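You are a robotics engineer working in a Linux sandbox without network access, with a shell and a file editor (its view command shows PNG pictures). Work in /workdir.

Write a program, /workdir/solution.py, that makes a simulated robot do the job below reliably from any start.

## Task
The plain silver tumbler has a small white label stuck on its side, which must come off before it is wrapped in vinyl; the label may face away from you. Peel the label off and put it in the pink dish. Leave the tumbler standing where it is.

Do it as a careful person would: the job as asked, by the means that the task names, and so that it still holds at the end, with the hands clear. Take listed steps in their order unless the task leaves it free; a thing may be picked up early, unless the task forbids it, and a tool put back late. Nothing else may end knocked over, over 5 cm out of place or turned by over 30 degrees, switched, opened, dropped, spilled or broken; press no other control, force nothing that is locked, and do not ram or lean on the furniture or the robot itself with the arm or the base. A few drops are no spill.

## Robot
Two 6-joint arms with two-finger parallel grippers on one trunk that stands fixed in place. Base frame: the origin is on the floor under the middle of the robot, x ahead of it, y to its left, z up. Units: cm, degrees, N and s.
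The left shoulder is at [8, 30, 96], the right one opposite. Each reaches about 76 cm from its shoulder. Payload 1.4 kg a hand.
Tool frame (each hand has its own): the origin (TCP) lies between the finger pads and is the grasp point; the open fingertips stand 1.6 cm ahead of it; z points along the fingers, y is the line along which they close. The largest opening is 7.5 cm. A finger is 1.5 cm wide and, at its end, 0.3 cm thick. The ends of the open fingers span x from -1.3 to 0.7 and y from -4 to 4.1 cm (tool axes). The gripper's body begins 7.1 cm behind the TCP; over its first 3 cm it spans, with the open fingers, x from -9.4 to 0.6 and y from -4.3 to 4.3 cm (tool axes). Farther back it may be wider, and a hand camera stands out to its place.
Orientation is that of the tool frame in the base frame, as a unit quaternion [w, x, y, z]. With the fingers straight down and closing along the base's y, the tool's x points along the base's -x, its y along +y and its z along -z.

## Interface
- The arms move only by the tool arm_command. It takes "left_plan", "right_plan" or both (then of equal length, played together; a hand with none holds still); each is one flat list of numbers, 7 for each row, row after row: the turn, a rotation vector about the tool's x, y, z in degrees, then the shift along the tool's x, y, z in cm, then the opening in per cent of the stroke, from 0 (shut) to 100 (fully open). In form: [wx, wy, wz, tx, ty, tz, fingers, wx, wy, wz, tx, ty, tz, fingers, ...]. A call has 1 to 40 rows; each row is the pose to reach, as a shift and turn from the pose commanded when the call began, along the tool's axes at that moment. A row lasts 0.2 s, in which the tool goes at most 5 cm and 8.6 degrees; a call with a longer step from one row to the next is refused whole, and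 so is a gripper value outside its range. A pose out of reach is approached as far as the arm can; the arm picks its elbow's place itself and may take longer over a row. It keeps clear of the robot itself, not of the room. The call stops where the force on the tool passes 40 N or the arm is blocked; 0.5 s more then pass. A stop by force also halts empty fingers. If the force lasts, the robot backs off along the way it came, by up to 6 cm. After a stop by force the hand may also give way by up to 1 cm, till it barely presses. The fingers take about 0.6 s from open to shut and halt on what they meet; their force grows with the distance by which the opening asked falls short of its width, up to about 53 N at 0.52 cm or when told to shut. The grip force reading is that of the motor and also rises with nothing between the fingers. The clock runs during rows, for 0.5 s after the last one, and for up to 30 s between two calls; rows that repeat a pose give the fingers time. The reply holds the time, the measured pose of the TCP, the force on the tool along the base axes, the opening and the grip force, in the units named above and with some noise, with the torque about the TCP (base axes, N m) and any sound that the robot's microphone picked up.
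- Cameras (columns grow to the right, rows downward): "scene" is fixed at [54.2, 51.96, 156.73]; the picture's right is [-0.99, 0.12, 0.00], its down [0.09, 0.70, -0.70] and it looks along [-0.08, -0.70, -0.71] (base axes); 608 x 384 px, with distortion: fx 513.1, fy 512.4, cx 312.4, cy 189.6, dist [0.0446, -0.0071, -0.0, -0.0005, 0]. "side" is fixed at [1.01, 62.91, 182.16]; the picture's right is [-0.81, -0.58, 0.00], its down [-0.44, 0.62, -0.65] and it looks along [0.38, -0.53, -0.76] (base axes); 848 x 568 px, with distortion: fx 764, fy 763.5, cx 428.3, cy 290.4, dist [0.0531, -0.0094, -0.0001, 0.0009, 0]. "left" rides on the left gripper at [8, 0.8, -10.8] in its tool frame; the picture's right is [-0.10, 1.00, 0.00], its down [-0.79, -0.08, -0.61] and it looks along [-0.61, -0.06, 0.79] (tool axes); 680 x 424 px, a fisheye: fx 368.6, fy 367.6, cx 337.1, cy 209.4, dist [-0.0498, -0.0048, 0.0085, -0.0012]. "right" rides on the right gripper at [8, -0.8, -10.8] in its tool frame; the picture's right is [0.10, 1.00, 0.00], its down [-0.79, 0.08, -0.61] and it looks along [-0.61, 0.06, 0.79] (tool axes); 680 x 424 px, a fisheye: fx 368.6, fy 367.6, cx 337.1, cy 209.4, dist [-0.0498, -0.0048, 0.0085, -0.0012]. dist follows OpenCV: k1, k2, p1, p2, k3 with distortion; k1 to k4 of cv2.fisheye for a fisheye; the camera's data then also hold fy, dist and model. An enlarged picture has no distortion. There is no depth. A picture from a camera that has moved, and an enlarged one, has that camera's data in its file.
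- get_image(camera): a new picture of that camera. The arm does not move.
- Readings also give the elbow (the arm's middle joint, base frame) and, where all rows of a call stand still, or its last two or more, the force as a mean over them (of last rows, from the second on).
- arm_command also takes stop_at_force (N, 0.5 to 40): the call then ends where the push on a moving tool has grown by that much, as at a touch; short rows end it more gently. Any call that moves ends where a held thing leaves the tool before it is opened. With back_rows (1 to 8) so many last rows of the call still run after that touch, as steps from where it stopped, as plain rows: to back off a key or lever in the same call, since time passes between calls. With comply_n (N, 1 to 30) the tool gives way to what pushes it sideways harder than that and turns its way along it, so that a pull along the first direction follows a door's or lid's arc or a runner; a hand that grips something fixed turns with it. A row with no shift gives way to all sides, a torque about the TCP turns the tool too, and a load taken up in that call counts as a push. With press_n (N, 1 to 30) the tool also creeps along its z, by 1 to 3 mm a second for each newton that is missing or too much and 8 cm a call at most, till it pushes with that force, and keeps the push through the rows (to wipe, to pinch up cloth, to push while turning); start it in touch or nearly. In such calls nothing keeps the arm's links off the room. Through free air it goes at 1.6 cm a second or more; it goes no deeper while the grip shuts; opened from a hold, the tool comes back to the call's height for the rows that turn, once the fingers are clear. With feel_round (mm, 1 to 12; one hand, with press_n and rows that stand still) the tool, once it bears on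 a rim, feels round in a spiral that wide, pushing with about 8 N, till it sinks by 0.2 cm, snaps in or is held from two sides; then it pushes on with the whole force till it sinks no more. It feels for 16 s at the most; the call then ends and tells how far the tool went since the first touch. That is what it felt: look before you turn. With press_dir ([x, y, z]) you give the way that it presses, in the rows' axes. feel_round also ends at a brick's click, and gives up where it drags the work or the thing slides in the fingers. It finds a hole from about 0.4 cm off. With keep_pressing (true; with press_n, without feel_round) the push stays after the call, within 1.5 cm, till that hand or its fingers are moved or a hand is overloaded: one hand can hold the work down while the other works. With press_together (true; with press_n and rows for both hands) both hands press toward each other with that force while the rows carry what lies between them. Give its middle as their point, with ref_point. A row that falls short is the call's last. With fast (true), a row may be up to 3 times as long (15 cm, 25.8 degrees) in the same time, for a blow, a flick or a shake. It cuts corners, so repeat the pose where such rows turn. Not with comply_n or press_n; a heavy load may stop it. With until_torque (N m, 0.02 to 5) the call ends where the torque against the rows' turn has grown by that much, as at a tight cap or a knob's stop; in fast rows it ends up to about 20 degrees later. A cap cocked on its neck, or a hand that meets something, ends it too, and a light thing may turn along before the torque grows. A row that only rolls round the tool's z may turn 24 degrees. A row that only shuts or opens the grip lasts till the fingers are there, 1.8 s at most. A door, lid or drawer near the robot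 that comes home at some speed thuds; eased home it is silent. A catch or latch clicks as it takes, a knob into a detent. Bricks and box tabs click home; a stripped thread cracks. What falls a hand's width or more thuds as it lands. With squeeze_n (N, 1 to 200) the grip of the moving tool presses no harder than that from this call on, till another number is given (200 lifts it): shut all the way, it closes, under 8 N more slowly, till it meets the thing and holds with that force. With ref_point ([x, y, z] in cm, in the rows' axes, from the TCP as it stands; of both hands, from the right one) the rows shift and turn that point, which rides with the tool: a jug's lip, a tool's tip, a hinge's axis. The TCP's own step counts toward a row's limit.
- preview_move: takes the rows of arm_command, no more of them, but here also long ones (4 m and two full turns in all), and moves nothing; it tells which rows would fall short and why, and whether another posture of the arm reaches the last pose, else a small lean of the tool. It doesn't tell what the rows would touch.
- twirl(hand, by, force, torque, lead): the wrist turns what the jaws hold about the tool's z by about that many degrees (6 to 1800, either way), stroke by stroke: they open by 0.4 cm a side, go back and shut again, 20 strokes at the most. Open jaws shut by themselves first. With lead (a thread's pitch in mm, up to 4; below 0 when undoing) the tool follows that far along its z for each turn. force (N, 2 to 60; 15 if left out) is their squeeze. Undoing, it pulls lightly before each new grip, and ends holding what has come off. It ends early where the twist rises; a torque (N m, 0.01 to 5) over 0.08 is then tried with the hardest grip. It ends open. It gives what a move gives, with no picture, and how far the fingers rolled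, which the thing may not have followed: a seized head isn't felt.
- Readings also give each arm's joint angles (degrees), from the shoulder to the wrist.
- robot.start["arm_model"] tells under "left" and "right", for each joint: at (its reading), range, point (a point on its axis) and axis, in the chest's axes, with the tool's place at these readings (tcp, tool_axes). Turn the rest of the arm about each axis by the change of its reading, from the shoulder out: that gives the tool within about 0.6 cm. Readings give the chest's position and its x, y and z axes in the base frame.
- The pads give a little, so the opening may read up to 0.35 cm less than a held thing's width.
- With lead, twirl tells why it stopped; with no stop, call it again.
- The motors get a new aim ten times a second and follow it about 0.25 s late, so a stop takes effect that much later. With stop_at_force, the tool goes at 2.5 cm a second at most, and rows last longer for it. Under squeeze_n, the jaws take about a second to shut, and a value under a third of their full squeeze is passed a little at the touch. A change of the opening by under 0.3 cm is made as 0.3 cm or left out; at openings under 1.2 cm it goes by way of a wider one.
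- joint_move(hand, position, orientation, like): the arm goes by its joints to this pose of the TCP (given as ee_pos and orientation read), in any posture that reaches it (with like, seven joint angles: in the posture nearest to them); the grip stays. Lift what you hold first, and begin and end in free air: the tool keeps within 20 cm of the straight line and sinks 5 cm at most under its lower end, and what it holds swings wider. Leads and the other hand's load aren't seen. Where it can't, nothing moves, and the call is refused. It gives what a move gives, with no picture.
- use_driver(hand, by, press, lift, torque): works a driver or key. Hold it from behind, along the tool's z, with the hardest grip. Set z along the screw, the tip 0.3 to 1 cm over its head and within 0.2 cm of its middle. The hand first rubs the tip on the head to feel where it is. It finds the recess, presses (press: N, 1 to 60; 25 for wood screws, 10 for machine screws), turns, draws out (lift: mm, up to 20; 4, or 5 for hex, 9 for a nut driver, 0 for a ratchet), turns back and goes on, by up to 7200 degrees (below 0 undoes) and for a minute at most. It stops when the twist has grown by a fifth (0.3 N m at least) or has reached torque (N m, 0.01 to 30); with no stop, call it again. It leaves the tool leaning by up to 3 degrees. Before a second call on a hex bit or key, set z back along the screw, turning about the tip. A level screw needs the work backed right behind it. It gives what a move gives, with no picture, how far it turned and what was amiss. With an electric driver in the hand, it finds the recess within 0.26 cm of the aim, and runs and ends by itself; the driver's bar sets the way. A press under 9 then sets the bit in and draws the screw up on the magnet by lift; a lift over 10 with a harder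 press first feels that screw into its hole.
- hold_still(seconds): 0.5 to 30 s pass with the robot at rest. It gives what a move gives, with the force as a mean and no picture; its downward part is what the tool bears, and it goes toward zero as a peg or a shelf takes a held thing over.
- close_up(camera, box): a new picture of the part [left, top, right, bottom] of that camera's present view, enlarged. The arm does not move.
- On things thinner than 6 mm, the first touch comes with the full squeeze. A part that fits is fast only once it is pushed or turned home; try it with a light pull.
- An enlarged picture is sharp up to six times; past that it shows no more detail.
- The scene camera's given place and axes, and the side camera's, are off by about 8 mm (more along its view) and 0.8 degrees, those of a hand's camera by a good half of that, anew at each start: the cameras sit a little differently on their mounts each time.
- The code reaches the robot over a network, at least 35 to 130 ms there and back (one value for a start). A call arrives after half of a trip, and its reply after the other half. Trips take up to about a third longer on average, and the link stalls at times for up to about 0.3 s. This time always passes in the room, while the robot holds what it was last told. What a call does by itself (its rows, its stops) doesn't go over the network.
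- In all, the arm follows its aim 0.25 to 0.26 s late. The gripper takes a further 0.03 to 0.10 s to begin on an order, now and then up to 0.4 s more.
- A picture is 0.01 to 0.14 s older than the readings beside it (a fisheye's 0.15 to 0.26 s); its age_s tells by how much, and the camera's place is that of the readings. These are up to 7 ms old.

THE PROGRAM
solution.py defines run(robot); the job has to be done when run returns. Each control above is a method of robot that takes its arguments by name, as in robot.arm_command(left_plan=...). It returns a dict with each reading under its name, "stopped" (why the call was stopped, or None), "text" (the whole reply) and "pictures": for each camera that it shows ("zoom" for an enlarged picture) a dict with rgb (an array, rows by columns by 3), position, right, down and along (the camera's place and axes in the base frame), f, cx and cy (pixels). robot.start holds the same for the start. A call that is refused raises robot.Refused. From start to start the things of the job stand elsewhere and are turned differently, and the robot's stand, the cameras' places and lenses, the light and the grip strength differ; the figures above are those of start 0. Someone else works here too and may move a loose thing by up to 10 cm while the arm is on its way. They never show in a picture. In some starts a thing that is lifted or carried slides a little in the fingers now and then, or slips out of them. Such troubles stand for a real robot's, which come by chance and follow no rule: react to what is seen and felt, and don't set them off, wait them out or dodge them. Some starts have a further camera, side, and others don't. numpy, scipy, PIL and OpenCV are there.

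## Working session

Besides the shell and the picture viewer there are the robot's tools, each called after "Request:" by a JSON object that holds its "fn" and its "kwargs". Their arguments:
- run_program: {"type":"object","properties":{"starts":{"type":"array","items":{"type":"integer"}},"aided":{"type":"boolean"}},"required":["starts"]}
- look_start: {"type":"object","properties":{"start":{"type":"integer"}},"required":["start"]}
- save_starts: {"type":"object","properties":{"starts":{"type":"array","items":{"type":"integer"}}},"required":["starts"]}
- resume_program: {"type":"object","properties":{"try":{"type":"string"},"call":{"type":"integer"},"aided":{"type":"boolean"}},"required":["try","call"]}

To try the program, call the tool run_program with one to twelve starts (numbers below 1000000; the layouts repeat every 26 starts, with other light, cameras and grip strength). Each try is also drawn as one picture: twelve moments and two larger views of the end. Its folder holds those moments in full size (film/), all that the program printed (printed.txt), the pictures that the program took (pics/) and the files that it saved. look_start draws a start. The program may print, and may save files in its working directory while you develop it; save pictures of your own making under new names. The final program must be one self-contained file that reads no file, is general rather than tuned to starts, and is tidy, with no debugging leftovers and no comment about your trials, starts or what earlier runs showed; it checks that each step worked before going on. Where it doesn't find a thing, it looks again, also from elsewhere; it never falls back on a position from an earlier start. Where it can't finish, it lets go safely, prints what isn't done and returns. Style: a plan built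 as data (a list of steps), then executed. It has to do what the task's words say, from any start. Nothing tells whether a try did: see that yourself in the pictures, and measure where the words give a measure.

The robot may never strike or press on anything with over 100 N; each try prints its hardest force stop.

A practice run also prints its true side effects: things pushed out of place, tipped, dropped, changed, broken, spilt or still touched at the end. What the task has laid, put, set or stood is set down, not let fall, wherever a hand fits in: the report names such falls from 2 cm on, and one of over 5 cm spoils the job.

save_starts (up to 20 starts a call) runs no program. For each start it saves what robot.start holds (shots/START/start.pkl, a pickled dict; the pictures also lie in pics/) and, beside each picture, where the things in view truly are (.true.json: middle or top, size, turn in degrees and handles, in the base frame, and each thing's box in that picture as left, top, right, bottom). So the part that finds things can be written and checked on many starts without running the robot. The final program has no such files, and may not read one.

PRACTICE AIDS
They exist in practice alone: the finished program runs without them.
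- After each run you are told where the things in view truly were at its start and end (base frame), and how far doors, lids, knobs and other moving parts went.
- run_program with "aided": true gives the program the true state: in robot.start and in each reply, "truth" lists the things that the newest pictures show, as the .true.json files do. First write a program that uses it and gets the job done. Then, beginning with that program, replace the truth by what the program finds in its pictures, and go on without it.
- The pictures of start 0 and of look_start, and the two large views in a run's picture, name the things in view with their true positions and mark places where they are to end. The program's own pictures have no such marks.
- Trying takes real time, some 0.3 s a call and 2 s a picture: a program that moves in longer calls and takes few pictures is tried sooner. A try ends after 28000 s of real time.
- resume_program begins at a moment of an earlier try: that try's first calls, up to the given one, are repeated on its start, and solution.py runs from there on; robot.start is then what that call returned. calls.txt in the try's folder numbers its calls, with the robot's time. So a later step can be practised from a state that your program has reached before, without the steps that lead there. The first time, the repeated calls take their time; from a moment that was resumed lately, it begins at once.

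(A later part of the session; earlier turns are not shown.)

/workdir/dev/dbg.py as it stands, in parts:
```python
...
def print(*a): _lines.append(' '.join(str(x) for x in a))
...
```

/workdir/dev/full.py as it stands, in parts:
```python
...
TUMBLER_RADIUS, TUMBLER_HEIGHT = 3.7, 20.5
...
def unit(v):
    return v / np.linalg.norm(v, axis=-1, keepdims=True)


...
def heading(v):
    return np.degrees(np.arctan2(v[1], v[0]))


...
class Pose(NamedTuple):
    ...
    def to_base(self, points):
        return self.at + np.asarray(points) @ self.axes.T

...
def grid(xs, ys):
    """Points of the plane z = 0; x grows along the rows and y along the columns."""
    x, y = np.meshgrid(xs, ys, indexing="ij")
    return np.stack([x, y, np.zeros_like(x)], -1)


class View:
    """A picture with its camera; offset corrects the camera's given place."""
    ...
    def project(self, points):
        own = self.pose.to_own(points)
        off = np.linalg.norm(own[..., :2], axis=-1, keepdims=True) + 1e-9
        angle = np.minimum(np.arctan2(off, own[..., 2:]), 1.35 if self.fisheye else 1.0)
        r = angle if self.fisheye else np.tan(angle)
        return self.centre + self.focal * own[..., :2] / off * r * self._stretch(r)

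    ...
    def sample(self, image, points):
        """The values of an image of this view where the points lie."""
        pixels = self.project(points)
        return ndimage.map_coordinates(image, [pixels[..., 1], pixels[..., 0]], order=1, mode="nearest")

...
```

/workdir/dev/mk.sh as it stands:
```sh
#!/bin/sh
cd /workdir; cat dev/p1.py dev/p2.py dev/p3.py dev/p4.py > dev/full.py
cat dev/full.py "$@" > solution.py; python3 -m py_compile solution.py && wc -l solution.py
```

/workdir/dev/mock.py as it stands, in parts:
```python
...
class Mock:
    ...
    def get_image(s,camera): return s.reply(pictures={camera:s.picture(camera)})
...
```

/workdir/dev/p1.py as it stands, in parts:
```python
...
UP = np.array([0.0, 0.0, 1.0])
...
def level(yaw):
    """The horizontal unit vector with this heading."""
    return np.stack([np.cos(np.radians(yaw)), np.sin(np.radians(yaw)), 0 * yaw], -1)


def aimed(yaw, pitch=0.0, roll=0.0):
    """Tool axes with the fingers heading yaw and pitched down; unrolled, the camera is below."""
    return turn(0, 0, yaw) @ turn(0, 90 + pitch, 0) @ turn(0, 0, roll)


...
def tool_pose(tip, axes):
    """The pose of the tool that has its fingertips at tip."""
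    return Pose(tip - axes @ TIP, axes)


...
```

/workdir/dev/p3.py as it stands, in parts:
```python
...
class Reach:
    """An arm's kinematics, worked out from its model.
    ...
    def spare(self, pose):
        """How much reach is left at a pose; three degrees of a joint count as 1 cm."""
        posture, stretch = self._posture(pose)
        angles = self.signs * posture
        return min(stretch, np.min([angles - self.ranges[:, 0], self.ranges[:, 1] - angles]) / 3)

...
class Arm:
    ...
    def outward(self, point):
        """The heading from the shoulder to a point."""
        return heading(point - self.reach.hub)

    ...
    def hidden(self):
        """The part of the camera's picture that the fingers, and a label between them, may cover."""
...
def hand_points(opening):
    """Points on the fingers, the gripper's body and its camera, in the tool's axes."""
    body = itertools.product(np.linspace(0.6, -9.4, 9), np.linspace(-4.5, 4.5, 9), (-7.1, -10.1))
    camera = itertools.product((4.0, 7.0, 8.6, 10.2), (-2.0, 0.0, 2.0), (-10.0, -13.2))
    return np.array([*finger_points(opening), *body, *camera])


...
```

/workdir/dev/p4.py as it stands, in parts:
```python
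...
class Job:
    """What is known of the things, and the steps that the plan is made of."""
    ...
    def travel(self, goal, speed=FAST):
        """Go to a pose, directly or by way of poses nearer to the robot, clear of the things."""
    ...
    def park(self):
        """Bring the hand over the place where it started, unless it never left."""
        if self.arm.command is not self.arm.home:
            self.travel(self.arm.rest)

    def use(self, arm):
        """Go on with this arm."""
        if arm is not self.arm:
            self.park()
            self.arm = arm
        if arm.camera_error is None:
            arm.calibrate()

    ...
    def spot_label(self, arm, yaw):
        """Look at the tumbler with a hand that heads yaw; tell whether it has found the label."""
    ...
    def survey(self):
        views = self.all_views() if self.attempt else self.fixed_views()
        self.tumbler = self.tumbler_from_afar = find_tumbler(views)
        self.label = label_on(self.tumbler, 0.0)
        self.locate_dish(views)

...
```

```bash
cd /workdir && python3 - <<'E'
import json,glob
for s in range(26):
    fs=glob.glob(f'shots/{s}/pics/*scene*.true.json')+glob.glob(f'shots/{s}/pics/*side*.true.json')+glob.glob(f'shots/{s}/pics/*right*.true.json')+glob.glob(f'shots/{s}/pics/*left*.true.json')
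    d={}
    for f in fs:
        j=json.load(open(f))
        for t in (j if isinstance(j,list) else j.get('things',j.get('truth',[]))): d[t['name']]=t
    print(s,[(k[:6],d[k].get('centre'),d[k].get('yaw')) for k in ('blank tumbler','size label','scrap dish') if k in d], [k for k in d if k not in ('blank tumbler','size label','scrap dish')] if s<2 else '')
E
```

```text
0 [('blank ', [67.0, 10.0, 90.2], -180.0), ('size l', [63.3, 10.0, 95.0], -90.0), ('scrap ', [51.8, -9.0, 81.5], -112.0)] ['vinyl wad', 'vinyl squeegee', 'resin ball', 'tumbler cradle', 'vinyl overhang', 'paint brush']
1 [('blank ', [72.0, 5.0, 90.2], -180.0), ('size l', [68.3, 5.0, 95.0], -90.0), ('scrap ', [66.6, -22.8, 81.5], -40.0)] ['vinyl wad', 'resin ball', 'vinyl squeegee']
2 [('blank ', [72.0, 5.0, 90.2], -180.0), ('size l', [68.3, 5.0, 95.0], -90.0), ('scrap ', [77.4, -12.9, 81.5], 147.0)] 
3 [('blank ', [72.0, 0.0, 90.2], -180.0), ('size l', [68.3, 0.0, 95.0], -90.0), ('scrap ', [60.1, -23.7, 81.5], -160.0)] 
4 [('blank ', [72.0, 10.0, 90.2], -180.0), ('size l', [68.3, 10.0, 95.0], -90.0), ('scrap ', [77.2, -10.0, 81.5], -131.0)] 
5 [('blank ', [72.0, 0.0, 90.2], -180.0), ('size l', [68.3, 0.0, 95.0], -90.0), ('scrap ', [60.4, -5.5, 81.5], -87.0)] 
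6 [('blank ', [77.0, 10.0, 90.2], -180.0), ('size l', [73.3, 10.0, 95.0], -90.0), ('scrap ', [64.3, 2.1, 81.5], -26.0)] 
7 [('blank ', [72.0, 10.0, 90.2], -180.0), ('size l', [68.3, 10.0, 95.0], -90.0), ('scrap ', [59.9, -6.2, 81.5], 14.0)] 
8 [('blank ', [72.0, 5.0, 90.2], -180.0), ('size l', [68.3, 5.0, 95.0], -90.0), ('scrap ', [76.2, -17.0, 81.5], -119.0)] 
9 [('blank ', [72.0, 5.0, 90.2], -180.0), ('size l', [68.3, 5.0, 95.0], -90.0), ('scrap ', [73.5, -15.3, 81.5], 21.0)] 
10 [('blank ', [72.0, 5.0, 90.2], -180.0), ('size l', [68.3, 5.0, 95.0], -90.0), ('scrap ', [57.7, -5.9, 81.5], -112.0)] 
11 [('size l', [73.3, 0.0, 95.0], -90.0), ('scrap ', [58.7, -8.5, 81.5], -152.0)] 
12 [('blank ', [77.0, 5.0, 90.2], -180.0), ('size l', [73.3, 5.0, 95.0], -90.0), ('scrap ', [60.6, -19.1, 81.5], -44.0)] 
13 [('size l', [73.3, 5.0, 95.0], -90.0), ('scrap ', [69.3, -18.9, 81.5], -75.0)] 
14 [('blank ', [77.0, 5.0, 90.2], -180.0), ('size l', [73.3, 5.0, 95.0], -90.0), ('scrap ', [79.7, -12.1, 81.5], 161.0)] 
15 [('blank ', [72.0, 10.0, 90.2], -180.0), ('size l', [68.3, 10.0, 95.0], -90.0), ('scrap ', [65.1, -7.5, 81.5], -147.0)] 
16 [('blank ', [72.0, 5.0, 90.2], -180.0), ('size l', [68.3, 5.0, 95.0], -90.0), ('scrap ', [64.9, -8.4, 81.5], -70.0)] 
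17 [('blank ', [67.0, 5.0, 90.2], -180.0), ('size l', [63.3, 5.0, 95.0], -90.0), ('scrap ', [56.1, -10.8, 81.5], -122.0)] 
18 [('blank ', [72.0, 5.0, 90.2], -180.0), ('size l', [68.3, 5.0, 95.0], -90.0), ('scrap ', [71.8, -10.5, 81.5], -165.0)] 
19 [('blank ', [72.0, 10.0, 90.2], -180.0), ('size l', [68.3, 10.0, 95.0], -90.0), ('scrap ', [54.2, 0.8, 81.5], 86.0)] 
20 [('blank ', [67.0, 5.0, 90.2], -180.0), ('size l', [63.3, 5.0, 95.0], -90.0), ('scrap ', [69.2, -12.1, 81.5], 58.0)] 
21 [('blank ', [72.0, 5.0, 90.2], -180.0), ('size l', [68.3, 5.0, 95.0], -90.0), ('scrap ', [64.6, -19.3, 81.5], -37.0)] 
22 [('blank ', [72.0, 0.0, 90.2], -180.0), ('size l', [68.3, 0.0, 95.0], -90.0), ('scrap ', [62.8, -14.0, 81.5], 29.0)] 
23 [('blank ', [77.0, 5.0, 90.2], -180.0), ('size l', [73.3, 5.0, 95.0], -90.0), ('scrap ', [71.3, -24.0, 81.5], 16.0)] 
24 [('blank ', [67.0, 10.0, 90.2], -180.0), ('size l', [63.3, 10.0, 95.0], -90.0), ('scrap ', [63.0, -2.2, 81.5], -20.0)] 
25 [('blank ', [67.0, 5.0, 90.2], -180.0), ('size l', [63.3, 5.0, 95.0], -90.0), ('scrap ', [50.4, -13.0, 81.5], 156.0)] 
```

```bash
cd /workdir && cp dev/p1.py dev/p1_d.py && cp dev/p2.py dev/p2_d.py && cp dev/p3.py dev/p3_d.py && cp dev/p4.py dev/p4_d.py && cp solution.py dev/sol_045.py
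cat > dev/x6.py <<'E'

import pickle
def run(robot):
    job = Job(robot)
    job.survey()
    afar = job.tumbler
    arm = min(job.arms, key=lambda a: np.linalg.norm((job.tumbler - a.reach.hub)[:2]))
    job.use(arm)
    job.spot_label(arm, arm.outward(job.tumbler) * 0.5)
    out = []
    for swing in (-30, 30):
        yaw = arm.outward(job.tumbler) + swing
        for back in (12, 6):
            pose = tool_pose(job.tumbler + 12 * UP - back * level(yaw), aimed(yaw, 15))
            job.travel(pose)
            r = robot.get_image(camera=arm.side)
            out.append(dict(pic=r['pictures'][arm.side], pose=tuple(arm.pose), err=arm.camera_error, afar=afar, tum=job.tumbler, hidden=arm.hidden()))
            print(arm.side, swing, back, round(arm.reach.spare(pose), 1), afar, job.tumbler.round(1))
        job.travel(tool_pose(job.tumbler + 12 * UP - 12 * level(yaw), aimed(yaw, 15)))
    pickle.dump(out, open('views.pkl', 'wb'))
    job.park()
E
sh dev/mk.sh dev/x6.py
```

```text
1167 solution.py
```

Request:
{"fn": "run_program", "kwargs": {"starts": [0,6,11,14,22,45], "aided": true}}

```text
start 0: the program ran to its end; ended at 29 s after 20 calls; force stops 0; side effects: none; picture: runs/046_start0/film.png
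truly, at the start (base frame, cm): size label middle [63.3, 10.0, 95.0], turned -90.0 degrees; scrap dish middle [51.8, -9.0, 81.5], turned -112.0 degrees; vinyl wad middle [51.3, -10.4, 81.1], turned -112.0 degrees; vinyl wad middle [52.3, -8.0, 81.0], turned -112.0 degrees; blank tumbler middle [67.0, 10.0, 90.2], turned -180.0 degrees; vinyl squeegee middle [74.0, -40.1, 80.5], turned -82.0 degrees; resin ball middle [75.2, 47.9, 82.3], turned -90.0 degrees; tumbler cradle middle [79.5, -27.0, 82.1], turned -90.0 degrees; vinyl overhang middle [79.2, 20.1, 83.6], its own corners [[78.7, 20.2, 80.0], [78.7, 20.2, 80.0], [79.6, 19.9, 80.0], [79.6, 19.9, 80.0]], 39% lying open; paint brush middle [79.5, -48.0, 80.4], turned -2.0 degrees
truly, at the end (base frame, cm): size label middle [63.3, 10.0, 95.0], turned -90.0 degrees; scrap dish middle [51.8, -9.0, 81.5], turned -112.0 degrees; vinyl wad middle [51.3, -10.4, 81.1], turned -112.0 degrees; vinyl wad middle [52.3, -8.0, 81.0], turned -112.0 degrees; blank tumbler middle [67.0, 10.0, 90.2], turned -180.0 degrees; vinyl squeegee middle [74.0, -40.1, 80.5], turned -82.0 degrees; tumbler cradle middle [79.5, -27.0, 82.1], turned -90.0 degrees; resin ball middle [75.2, 47.9, 82.3], turned -90.0 degrees; vinyl overhang middle [79.2, 20.1, 83.6], its own corners [[78.7, 20.2, 80.0], [78.7, 20.2, 80.0], [79.6, 19.9, 80.0], [79.6, 19.9, 80.0]], 39% lying open; paint brush middle [79.5, -48.0, 80.4], turned -2.0 degrees
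truly, parts that move: weeding pen button slides from 0 (shut) to 5 (open) mm: -0 at the start, -0 to -0 on the way, -0 at the end
left -30 12 13.6 [67.2 11.  80. ] [67.6  9.8 80.9]
left -30 6 12.9 [67.2 11.  80. ] [67.6  9.8 80.9]
left 30 12 13.6 [67.2 11.  80. ] [67.6  9.8 80.9]
left 30 6 12.9 [67.2 11.  80. ] [67.6  9.8 80.9]

start 6: the program ran to its end; ended at 30 s after 22 calls; force stops 0; side effects: none; picture: runs/046_start6/film.png
truly, at the start (base frame, cm): size label middle [73.3, 10.0, 95.0], turned -90.0 degrees; scrap dish middle [64.3, 2.1, 81.5], turned -26.0 degrees; vinyl wad middle [63.3, 2.6, 81.0], turned -26.0 degrees; vinyl wad middle [65.6, 1.5, 81.1], turned -26.0 degrees; blank tumbler middle [77.0, 10.0, 90.2], turned -180.0 degrees
truly, at the end (base frame, cm): size label middle [73.3, 10.0, 95.0], turned -90.0 degrees; scrap dish middle [64.3, 2.1, 81.5], turned -26.0 degrees; vinyl wad middle [63.3, 2.6, 81.0], turned -26.0 degrees; vinyl wad middle [65.6, 1.5, 81.1], turned -26.0 degrees; blank tumbler middle [77.0, 10.0, 90.2], turned -180.0 degrees
truly, parts that move: weeding pen button slides from 0 (shut) to 5 (open) mm: -0 at the start, -0 to -0 on the way, -0 at the end
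left -30 12 9.5 [76.8 11.  80. ] [76.8 11.1 78. ]
left -30 6 5.3 [76.8 11.  80. ] [76.8 11.1 78. ]
left 30 12 9.5 [76.8 11.  80. ] [76.8 11.1 78. ]
left 30 6 5.3 [76.8 11.  80. ] [76.8 11.1 78. ]

start 11: the program ran to its end; ended at 32 s after 20 calls; force stops 0; side effects: none; picture: runs/046_start11/film.png
truly, at the start (base frame, cm): size label middle [73.3, 0.0, 95.0], turned -90.0 degrees; scrap dish middle [58.7, -8.5, 81.5], turned -152.0 degrees; vinyl wad middle [57.4, -9.2, 81.1], turned -152.0 degrees; vinyl wad middle [59.7, -8.0, 81.0], turned -152.0 degrees
truly, at the end (base frame, cm): size label middle [73.3, 0.0, 95.0], turned -90.0 degrees; scrap dish middle [58.7, -8.5, 81.5], turned -152.0 degrees; vinyl wad middle [57.4, -9.2, 81.1], turned -152.0 degrees; vinyl wad middle [59.7, -8.0, 81.0], turned -152.0 degrees
truly, parts that move: weeding pen button slides from 0 (shut) to 5 (open) mm: -0 at the start, -0 to -0 on the way, -0 at the end
left -30 12 3.3 [77.6  0.2 80. ] [78.  -1.5 84. ]
left -30 6 -0.9 [77.6  0.2 80. ] [78.  -1.5 84. ]
left 30 12 3.3 [77.6  0.2 80. ] [78.  -1.5 84. ]
left 30 6 -0.9 [77.6  0.2 80. ] [78.  -1.5 84. ]

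start 14: the program ran to its end; ended at 29 s after 20 calls; force stops 0; side effects: none; picture: runs/046_start14/film.png
truly, at the start (base frame, cm): size label middle [73.3, 5.0, 95.0], turned -90.0 degrees; scrap dish middle [79.7, -12.1, 81.5], turned 161.0 degrees; vinyl wad middle [78.3, -11.6, 81.1], turned 161.0 degrees; blank tumbler middle [77.0, 5.0, 90.2], turned -180.0 degrees
truly, at the end (base frame, cm): size label middle [73.3, 5.0, 95.0], turned -90.0 degrees; scrap dish middle [79.7, -12.1, 81.5], turned 161.0 degrees; vinyl wad middle [78.3, -11.6, 81.1], turned 161.0 degrees
truly, parts that move: weeding pen button slides from 0 (shut) to 5 (open) mm: -0 at the start, -0 to -0 on the way, -0 at the end
left -30 12 7.7 [75.6  5.  80. ] [76.9  5.5 78.9]
left -30 6 3.5 [75.6  5.  80. ] [76.9  5.5 78.9]
left 30 12 7.7 [75.6  5.  80. ] [76.9  5.5 78.9]
left 30 6 3.5 [75.6  5.  80. ] [76.9  5.5 78.9]

start 22: the program ran to its end; ended at 31 s after 22 calls; force stops 0; side effects: none; picture: runs/046_start22/film.png
truly, at the start (base frame, cm): size label middle [68.3, 0.0, 95.0], turned -90.0 degrees; scrap dish middle [62.8, -14.0, 81.5], turned 29.0 degrees; vinyl wad middle [61.8, -14.5, 81.0], turned 29.0 degrees; vinyl wad middle [64.1, -13.2, 81.1], turned 29.0 degrees; resin ball middle [80.2, 37.9, 82.3], turned -90.0 degrees; blank tumbler middle [72.0, 0.0, 90.2], turned -180.0 degrees
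truly, at the end (base frame, cm): size label middle [68.3, 0.0, 95.0], turned -90.0 degrees; scrap dish middle [62.8, -14.0, 81.5], turned 29.0 degrees; vinyl wad middle [61.8, -14.5, 81.0], turned 29.0 degrees; vinyl wad middle [64.1, -13.2, 81.1], turned 29.0 degrees; resin ball middle [80.2, 37.9, 82.3], turned -90.0 degrees; blank tumbler middle [72.0, 0.0, 90.2], turned -180.0 degrees
truly, parts that move: weeding pen button slides from 0 (shut) to 5 (open) mm: -0 at the start, -0 to -0 on the way, -0 at the end
right -30 12 10.0 [72.8 -1.  80. ] [72.  -0.  79.3]
right -30 6 5.9 [72.8 -1.  80. ] [72.  -0.  79.3]
right 30 12 10.0 [72.8 -1.  80. ] [72.  -0.  79.3]
right 30 6 5.9 [72.8 -1.  80. ] [72.  -0.  79.3]

start 45: the program ran to its end; ended at 28 s after 20 calls; force stops 0; side effects: none; picture: runs/046_start45/film.png
truly, at the start (base frame, cm): size label middle [68.3, 10.0, 95.0], turned -90.0 degrees; scrap dish middle [54.2, 0.8, 81.5], turned 86.0 degrees; vinyl wad middle [54.3, 2.3, 81.1], turned 86.0 degrees; vinyl wad middle [54.1, -0.3, 81.0], turned 86.0 degrees; blank tumbler middle [72.0, 10.0, 90.2], turned -180.0 degrees; vinyl squeegee middle [79.0, -40.1, 80.5], turned -82.0 degrees; resin ball middle [80.2, 47.9, 82.3], turned -90.0 degrees
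truly, at the end (base frame, cm): size label middle [68.3, 10.0, 95.0], turned -90.0 degrees; scrap dish middle [54.2, 0.8, 81.5], turned 86.0 degrees; vinyl wad middle [54.1, -0.3, 81.0], turned 86.0 degrees; vinyl wad middle [54.3, 2.3, 81.1], turned 86.0 degrees; blank tumbler middle [72.0, 10.0, 90.2], turned -180.0 degrees; vinyl squeegee middle [79.0, -40.1, 80.5], turned -82.0 degrees
truly, parts that move: weeding pen button slides from 0 (shut) to 5 (open) mm: -0 at the start, -0 to -0 on the way, -0 at the end
left -30 12 13.5 [72.4  8.6 80. ] [72.1 11.  79. ]
left -30 6 9.4 [72.4  8.6 80. ] [72.1 11.  79. ]
left 30 12 13.5 [72.4  8.6 80. ] [72.1 11.  79. ]
left 30 6 9.4 [72.4  8.6 80. ] [72.1 11.  79. ]
```

```bash
cd /workdir && python3 - <<'E'
import pickle,numpy as np,cv2
rows=[]
for s in (0,6,11,14,22,45):
    o=pickle.load(open(f'runs/046_start{s}/views.pkl','rb'))
    rows.append(np.hstack([cv2.resize(np.asarray(v['pic']['rgb'])[...,::-1].astype(np.uint8),(453,283),interpolation=cv2.INTER_AREA) for v in o]))
cv2.imwrite('pics/m.png',np.vstack(rows))
E
```

```text
(no output)
```

View /workdir/pics/m.png

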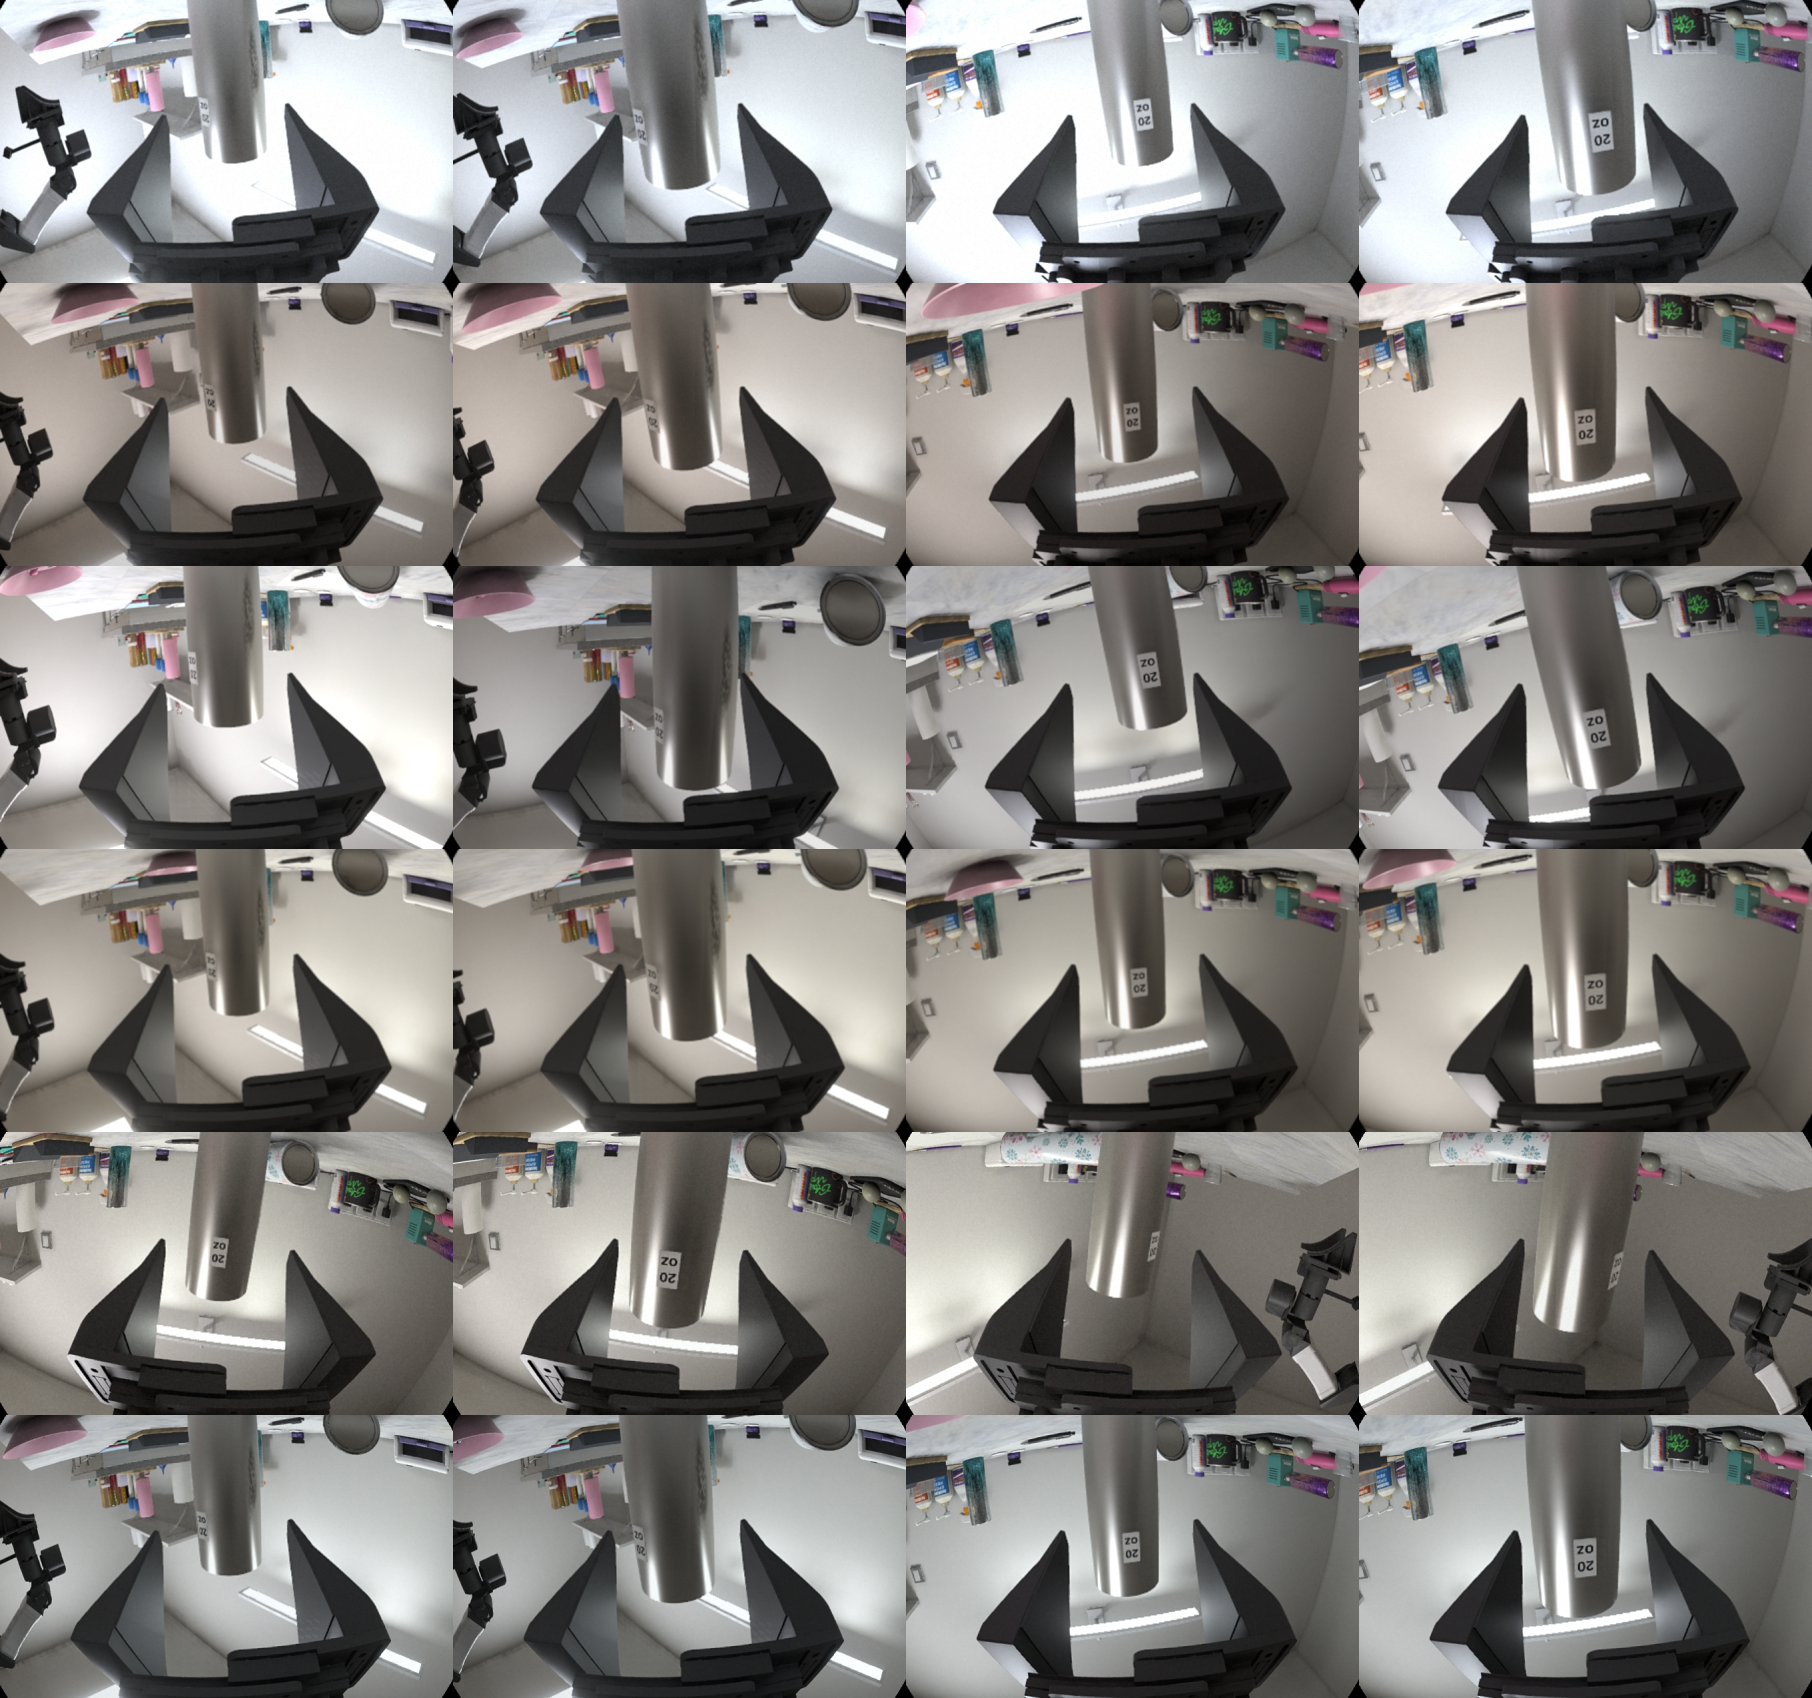

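```bash
cd /workdir && cat dev/ld.py; cat > dev/t29.py <<'E'
exec(open('/workdir/dev/ld.py').read())
GRIP_HEIGHT=12.0
def fit_tumbler(view, guess, span):
    """A point of the tumbler's axis and its direction, from its flanks in a near view; or None."""
    step = 0.04
    ahead = unit((guess - view.pose.at) * [1, 1, 0])
    aside = np.cross(UP, ahead)
    offsets = np.arange(-TUMBLER_RADIUS - span, TUMBLER_RADIUS + span, step)
    cells = grid(np.arange(-5, 5.1, 0.1), offsets)
    light = np.log(view.rgb + 8)
    edges = []
    leans = np.arange(-12, 12.1, 0.5)
    for lean in leans:
        points = guess + cells[..., :1] * (UP + np.tan(np.radians(lean)) * aside) + cells[..., 1:2] * aside
        patch = np.stack([view.sample(light[..., c], points) for c in range(3)], -1)
        fine, coarse = (ndimage.gaussian_filter(patch, (5, s, 0), order=(0, 1, 0)) for s in (1.2, 3.5))
        edges.append(np.sqrt(np.clip(np.linalg.norm(fine - coarse, axis=-1) / 0.02, 0, 1)).mean(0))
    edges = np.array(edges)
    near = ndimage.maximum_filter1d(edges, 7, axis=0)
    best = (-1,)
    distance = (guess - view.pose.at) @ ahead
    for width in range(int(2 * TUMBLER_RADIUS * (1 - span / distance) / step), int(2 * TUMBLER_RADIUS * (1.02 + span / distance) / step)):
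        s = np.minimum(near[:, :-width], near[:, width:]) + 0.1 * (edges[:, :-width] + edges[:, width:])
        i, j = np.unravel_index(np.argmax(s), s.shape)
        if s[i, j] > best[0]: best = (s[i, j], leans[i], offsets[j], offsets[j + width])
    score, lean, a, b = best
    ra, rb = (unit(guess + o * aside - view.pose.at) for o in (a, b))
    half = np.arccos(unit(ra * [1, 1, 0]) @ unit(rb * [1, 1, 0])) / 2
    mid = unit(ra + rb)
    at = view.pose.at + mid / np.linalg.norm(mid[:2]) * TUMBLER_RADIUS / np.sin(half)
    return score, lean, at, [guess + np.arange(-5,5.1,1)[:,None] * (UP + np.tan(np.radians(lean)) * aside) + o * aside for o in (a, b)]
rows=[]
for s in (0,6,11,14,22,45):
    o=pickle.load(open(f'/workdir/runs/046_start{s}/views.pkl','rb'));row=[]
    for v in o:
        p=Pose(*v['pose']);view=View(v['pic'],p.axes@v['err']);t0=time.time()
        sc,lean,at,lines=fit_tumbler(view,v['afar']+12*UP,4.)
        print(s,'%.2f %5.1f'%(sc,lean),(at-v['tum'])[:2].round(2),'%.1fs'%(time.time()-t0))
        im=np.ascontiguousarray(view.rgb[...,::-1].astype(np.uint8))
        for l in lines:
            for q in view.project(l): cv2.circle(im,tuple(int(round(x)) for x in q),1,(0,0,255),-1)
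        row.append(im[:300,200:480])
    rows.append(np.hstack(row))
cv2.imwrite('/workdir/pics/m.png',np.hstack([np.vstack(rows[:3]),np.vstack(rows[3:])]))
E
OMP_NUM_THREADS=1 python3 dev/t29.py
```

```text
exec(open('/workdir/dev/full.py').read())
import json,glob,os,pickle,time
np.set_printoptions(precision=2,suppress=True,linewidth=200)
def pic(path):
    d=json.load(open(path.replace('.png','.json')));d['rgb']=cv2.imread(path)[...,::-1];return d
0 1.11   0.5 [ 0.1  -0.29] 1.3s
0 1.18   2.0 [ 0.06 -1.  ] 1.3s
0 1.20   1.5 [0.59 0.05] 1.0s
0 1.20   1.5 [-0.23  0.18] 1.1s
6 1.14   0.5 [ 1.95 -1.62] 1.1s
6 1.16   0.5 [ 1.61 -1.89] 1.2s
6 1.20  -2.5 [ 2.52 -1.  ] 1.0s
6 1.20  -2.0 [ 2.25 -0.84] 1.2s
11 1.15  -3.0 [-0.63  0.89] 1.2s
11 1.20  -7.0 [1.5 0.5] 1.1s
11 1.20   4.5 [-1.35  0.41] 1.0s
11 1.13   6.5 [ 0.15 -0.2 ] 1.1s
14 1.11  -2.0 [ 1.12 -1.03] 1.1s
14 1.16   0.0 [ 2.75 -4.18] 1.0s
14 1.20  -2.0 [ 2.2 -0.6] 1.1s
14 1.20  -3.0 [ 1.73 -0.37] 1.0s
22 1.20  -1.5 [ 1.77 -0.22] 1.1s
22 1.20  -1.5 [ 1.94 -0.37] 1.1s
22 1.16  -3.0 [ 0.56 -0.1 ] 1.0s
22 1.20  -3.0 [0.33 0.24] 1.2s
45 1.14  -1.5 [ 0.94 -1.48] 1.0s
45 1.17  -0.5 [ 1.13 -2.2 ] 1.1s
45 1.20  -3.5 [ 1.27 -1.06] 1.1s
45 1.20  -3.5 [ 0.97 -0.89] 1.1s
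```

View /workdir/pics/m.png

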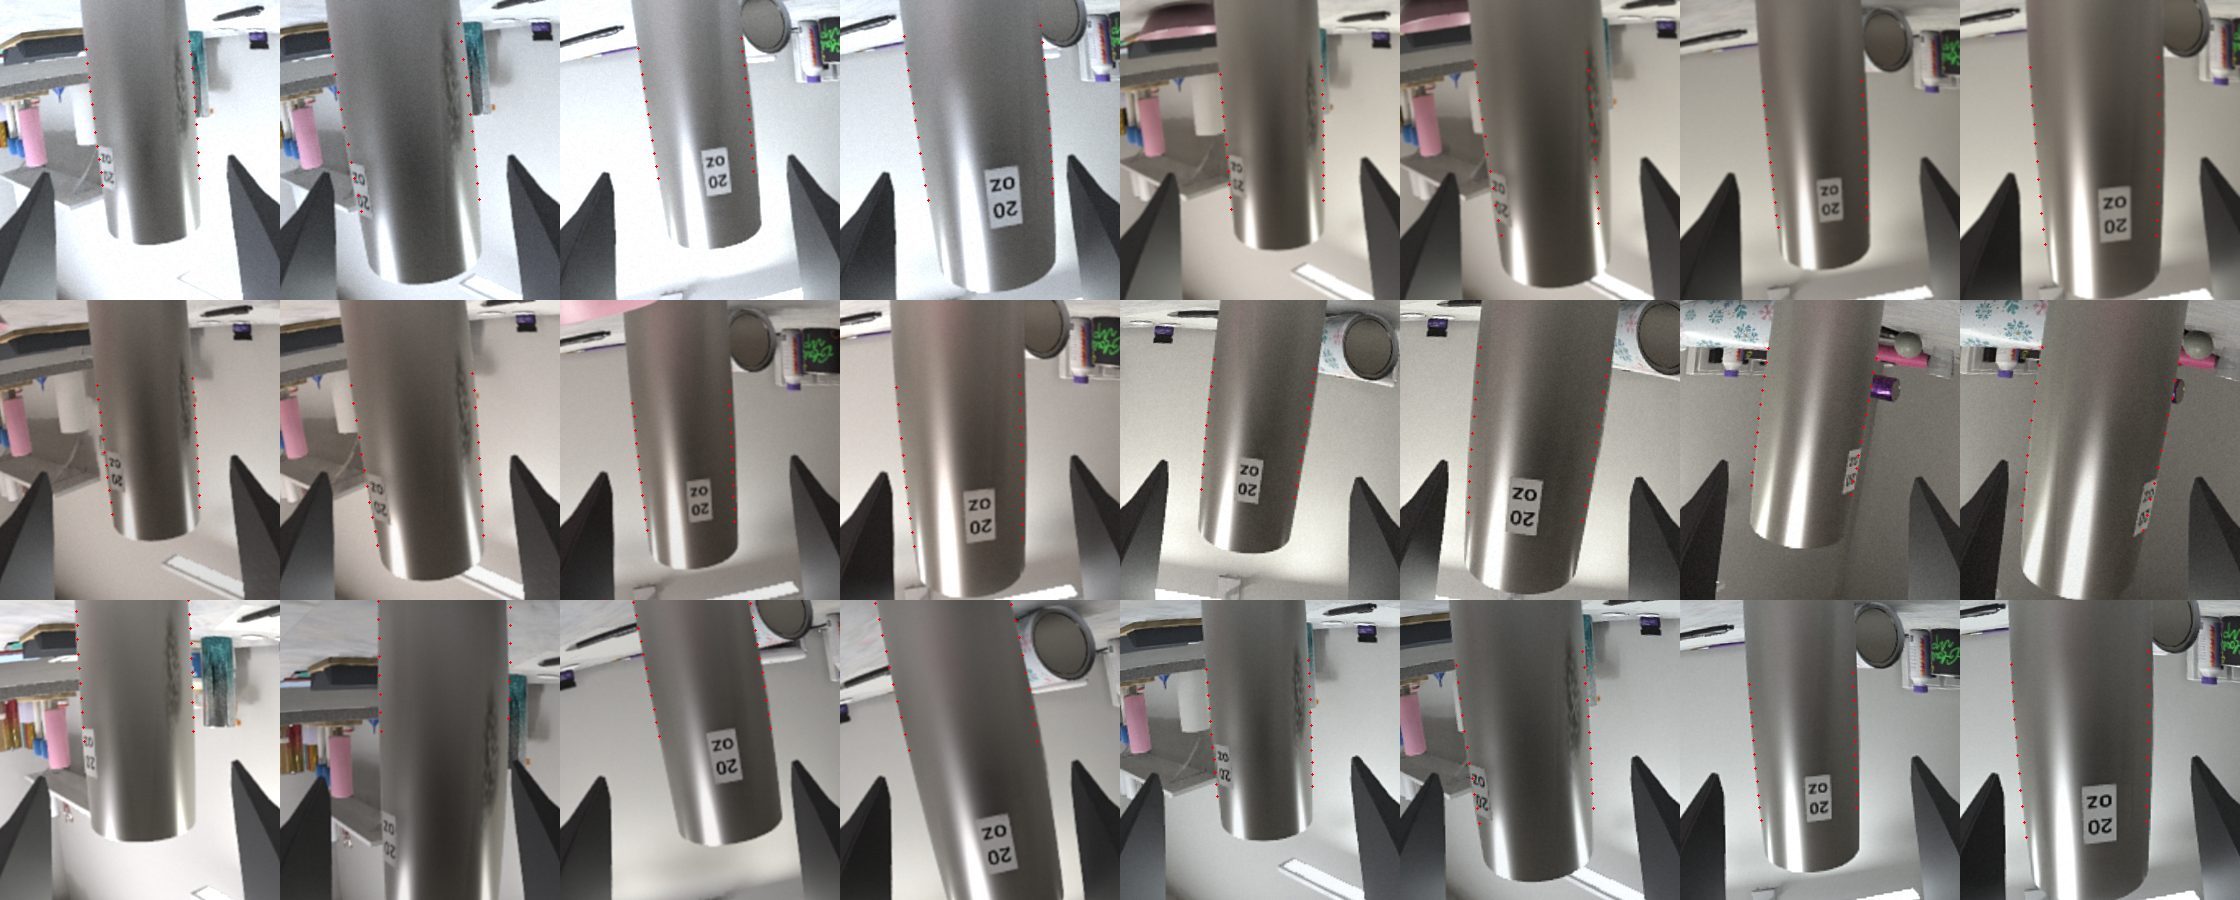

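```bash
cd /workdir && sed -i 's|edges.append(np.sqrt(np.clip(np.linalg.norm(fine - coarse, axis=-1) / 0.02, 0, 1)).mean(0))|edges.append(np.log(np.linalg.norm(fine - coarse, axis=-1) + 0.002).mean(0))|; s|s = np.minimum(near\[:, :-width\], near\[:, width:\]) + 0.1 \* (edges\[:, :-width\] + edges\[:, width:\])|s = (near[:, :-width] + near[:, width:]) + 0.1 * (edges[:, :-width] + edges[:, width:])|; s|best = (-1,)|best = (-100,)|' dev/t29.py && OMP_NUM_THREADS=1 python3 dev/t29.py
```

```text
0 -7.01   0.0 [-0.01 -0.19] 1.0s
0 -6.00   0.5 [-0.37 -0.44] 1.0s
0 -5.91   2.0 [-0.41 -0.02] 1.0s
0 -5.48   2.0 [-0.44  0.15] 1.1s
6 -7.45   0.0 [ 1.82 -1.52] 1.1s
6 -6.83   0.5 [ 1.53 -1.78] 1.0s
6 -5.77  -2.5 [ 1.42 -1.08] 1.0s
6 -5.21  -2.5 [ 1.38 -0.89] 1.1s
11 -7.07  -2.0 [-0.9   1.17] 1.0s
11 -6.04  -7.0 [1.61 0.12] 1.1s
11 -5.99   5.0 [-1.47  0.38] 1.0s
11 -6.39   6.5 [ 0.04 -0.18] 1.0s
14 -8.06  -1.5 [ 1.12 -1.03] 1.0s
14 -7.29  -1.5 [ 0.89 -1.19] 1.1s
14 -5.95  -2.5 [ 0.91 -0.68] 1.1s
14 -5.39  -2.5 [ 0.96 -0.31] 1.1s
22 -5.57  -1.5 [ 0.63 -0.08] 1.1s
22 -5.16  -1.5 [ 0.82 -0.3 ] 1.1s
22 -7.17  -2.5 [ 0.56 -0.1 ] 1.0s
22 -6.38  -2.5 [0.33 0.24] 1.0s
45 -7.09  -1.5 [ 1.05 -1.58] 1.0s
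45 -6.43  -1.5 [ 0.9  -1.95] 1.0s
45 -4.92  -3.5 [ 0.3  -1.11] 1.0s
45 -4.80  -3.5 [ 0.35 -0.87] 1.0s
```

View /workdir/pics/m.png

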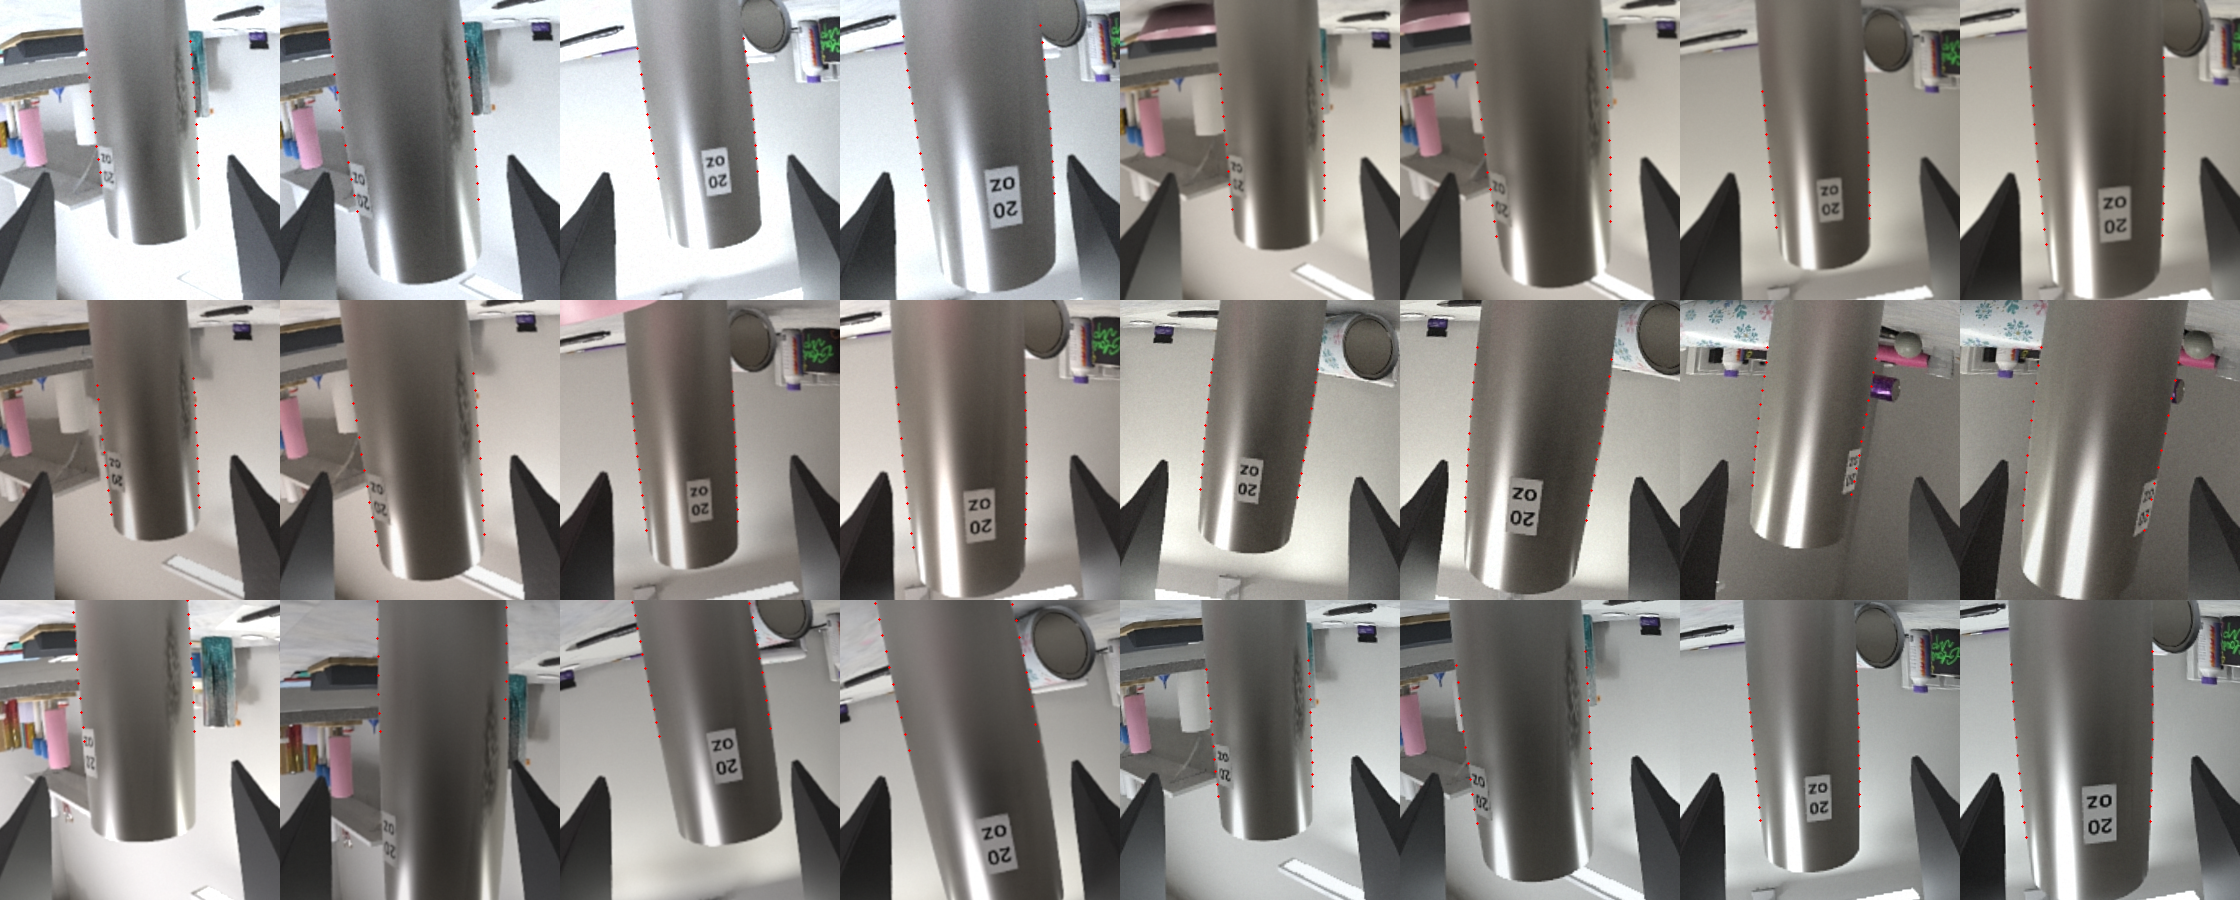

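```bash
cd /workdir && cat > dev/t30.py <<'E'
exec(open('/workdir/dev/ld.py').read())
st=pickle.load(open('/workdir/shots/0/start.pkl','rb'))
R=Reach(st,'left');print(R.ranges,R.links,R.wrist)
for xy in [(67,5),(72,0),(72,10),(77,10),(77,5),(77,0)]:
    t=np.r_[xy,80.];o=heading(t-R.hub)
    for h,p,short in((12,15,1.4),(13,8,1.4),(13,8,1.8)):
        sp=[min(R.spare(tool_pose(t+h*UP-short*level(o+s*sw),aimed(o+s*sw,p))) for s in(-1,1)) for sw in (10,15,20,25,30,35,40)]
        po=tool_pose(t+h*UP,aimed(o,p));print(xy,h,p,short,np.round(sp,1),'low',po.to_base(hand_points(7.5))[:,2].min().round(1))
E
python3 dev/t30.py
```

```text
[[-148.    173.  ]
 [ -88.    118.  ]
 [ -11.76  161.24]
 [ -74.24  101.76]
 [ -88.     88.  ]
 [-118.01  117.99]] [26.4  25.23  7.4 ] [ -4.4   -0.   -16.63]
(67, 5) 12 15 1.4 [11.7 11.2 10.5  9.7  8.7  7.5  6.2] low 85.2
(67, 5) 13 8 1.4 [13.1 12.6 11.9 11.1 10.1  8.9  7.6] low 84.6
(67, 5) 13 8 1.8 [13.5 13.  12.3 11.4 10.4  9.1  7.8] low 84.6
(72, 0) 12 15 1.4 [ 5.2  4.8  4.1  3.3  2.3  1.2 -0.1] low 85.2
(72, 0) 13 8 1.4 [6.6 6.1 5.5 4.6 3.6 2.5 1.2] low 84.6
(72, 0) 13 8 1.8 [7.  6.5 5.8 5.  3.9 2.8 1.4] low 84.6
(72, 10) 12 15 1.4 [8.7 8.2 7.6 6.8 5.8 4.6 3.3] low 85.2
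(72, 10) 13 8 1.4 [10.1  9.6  9.   8.1  7.1  5.9  4.6] low 84.6
(72, 10) 13 8 1.8 [10.5 10.   9.3  8.4  7.4  6.2  4.9] low 84.6
(77, 10) 12 15 1.4 [ 4.   3.5  2.9  2.1  1.1 -0.  -1.3] low 85.2
(77, 10) 13 8 1.4 [ 5.4  4.9  4.2  3.4  2.4  1.3 -0. ] low 84.6
(77, 10) 13 8 1.8 [5.7 5.3 4.6 3.7 2.7 1.5 0.2] low 84.6
(77, 5) 12 15 1.4 [ 2.5  2.   1.4  0.6 -0.4 -1.5 -2.8] low 85.2
(77, 5) 13 8 1.4 [ 3.9  3.4  2.7  1.9  0.9 -0.2 -1.5] low 84.6
(77, 5) 13 8 1.8 [ 4.2  3.8  3.1  2.2  1.2  0.1 -1.2] low 84.6
(77, 0) 12 15 1.4 [ 0.7  0.2 -0.4 -1.2 -2.2 -3.3 -4.5] low 85.2
(77, 0) 13 8 1.4 [ 2.1  1.6  0.9  0.1 -0.9 -2.  -3.2] low 84.6
(77, 0) 13 8 1.8 [ 2.5  2.   1.3  0.5 -0.5 -1.7 -3. ] low 84.6
```

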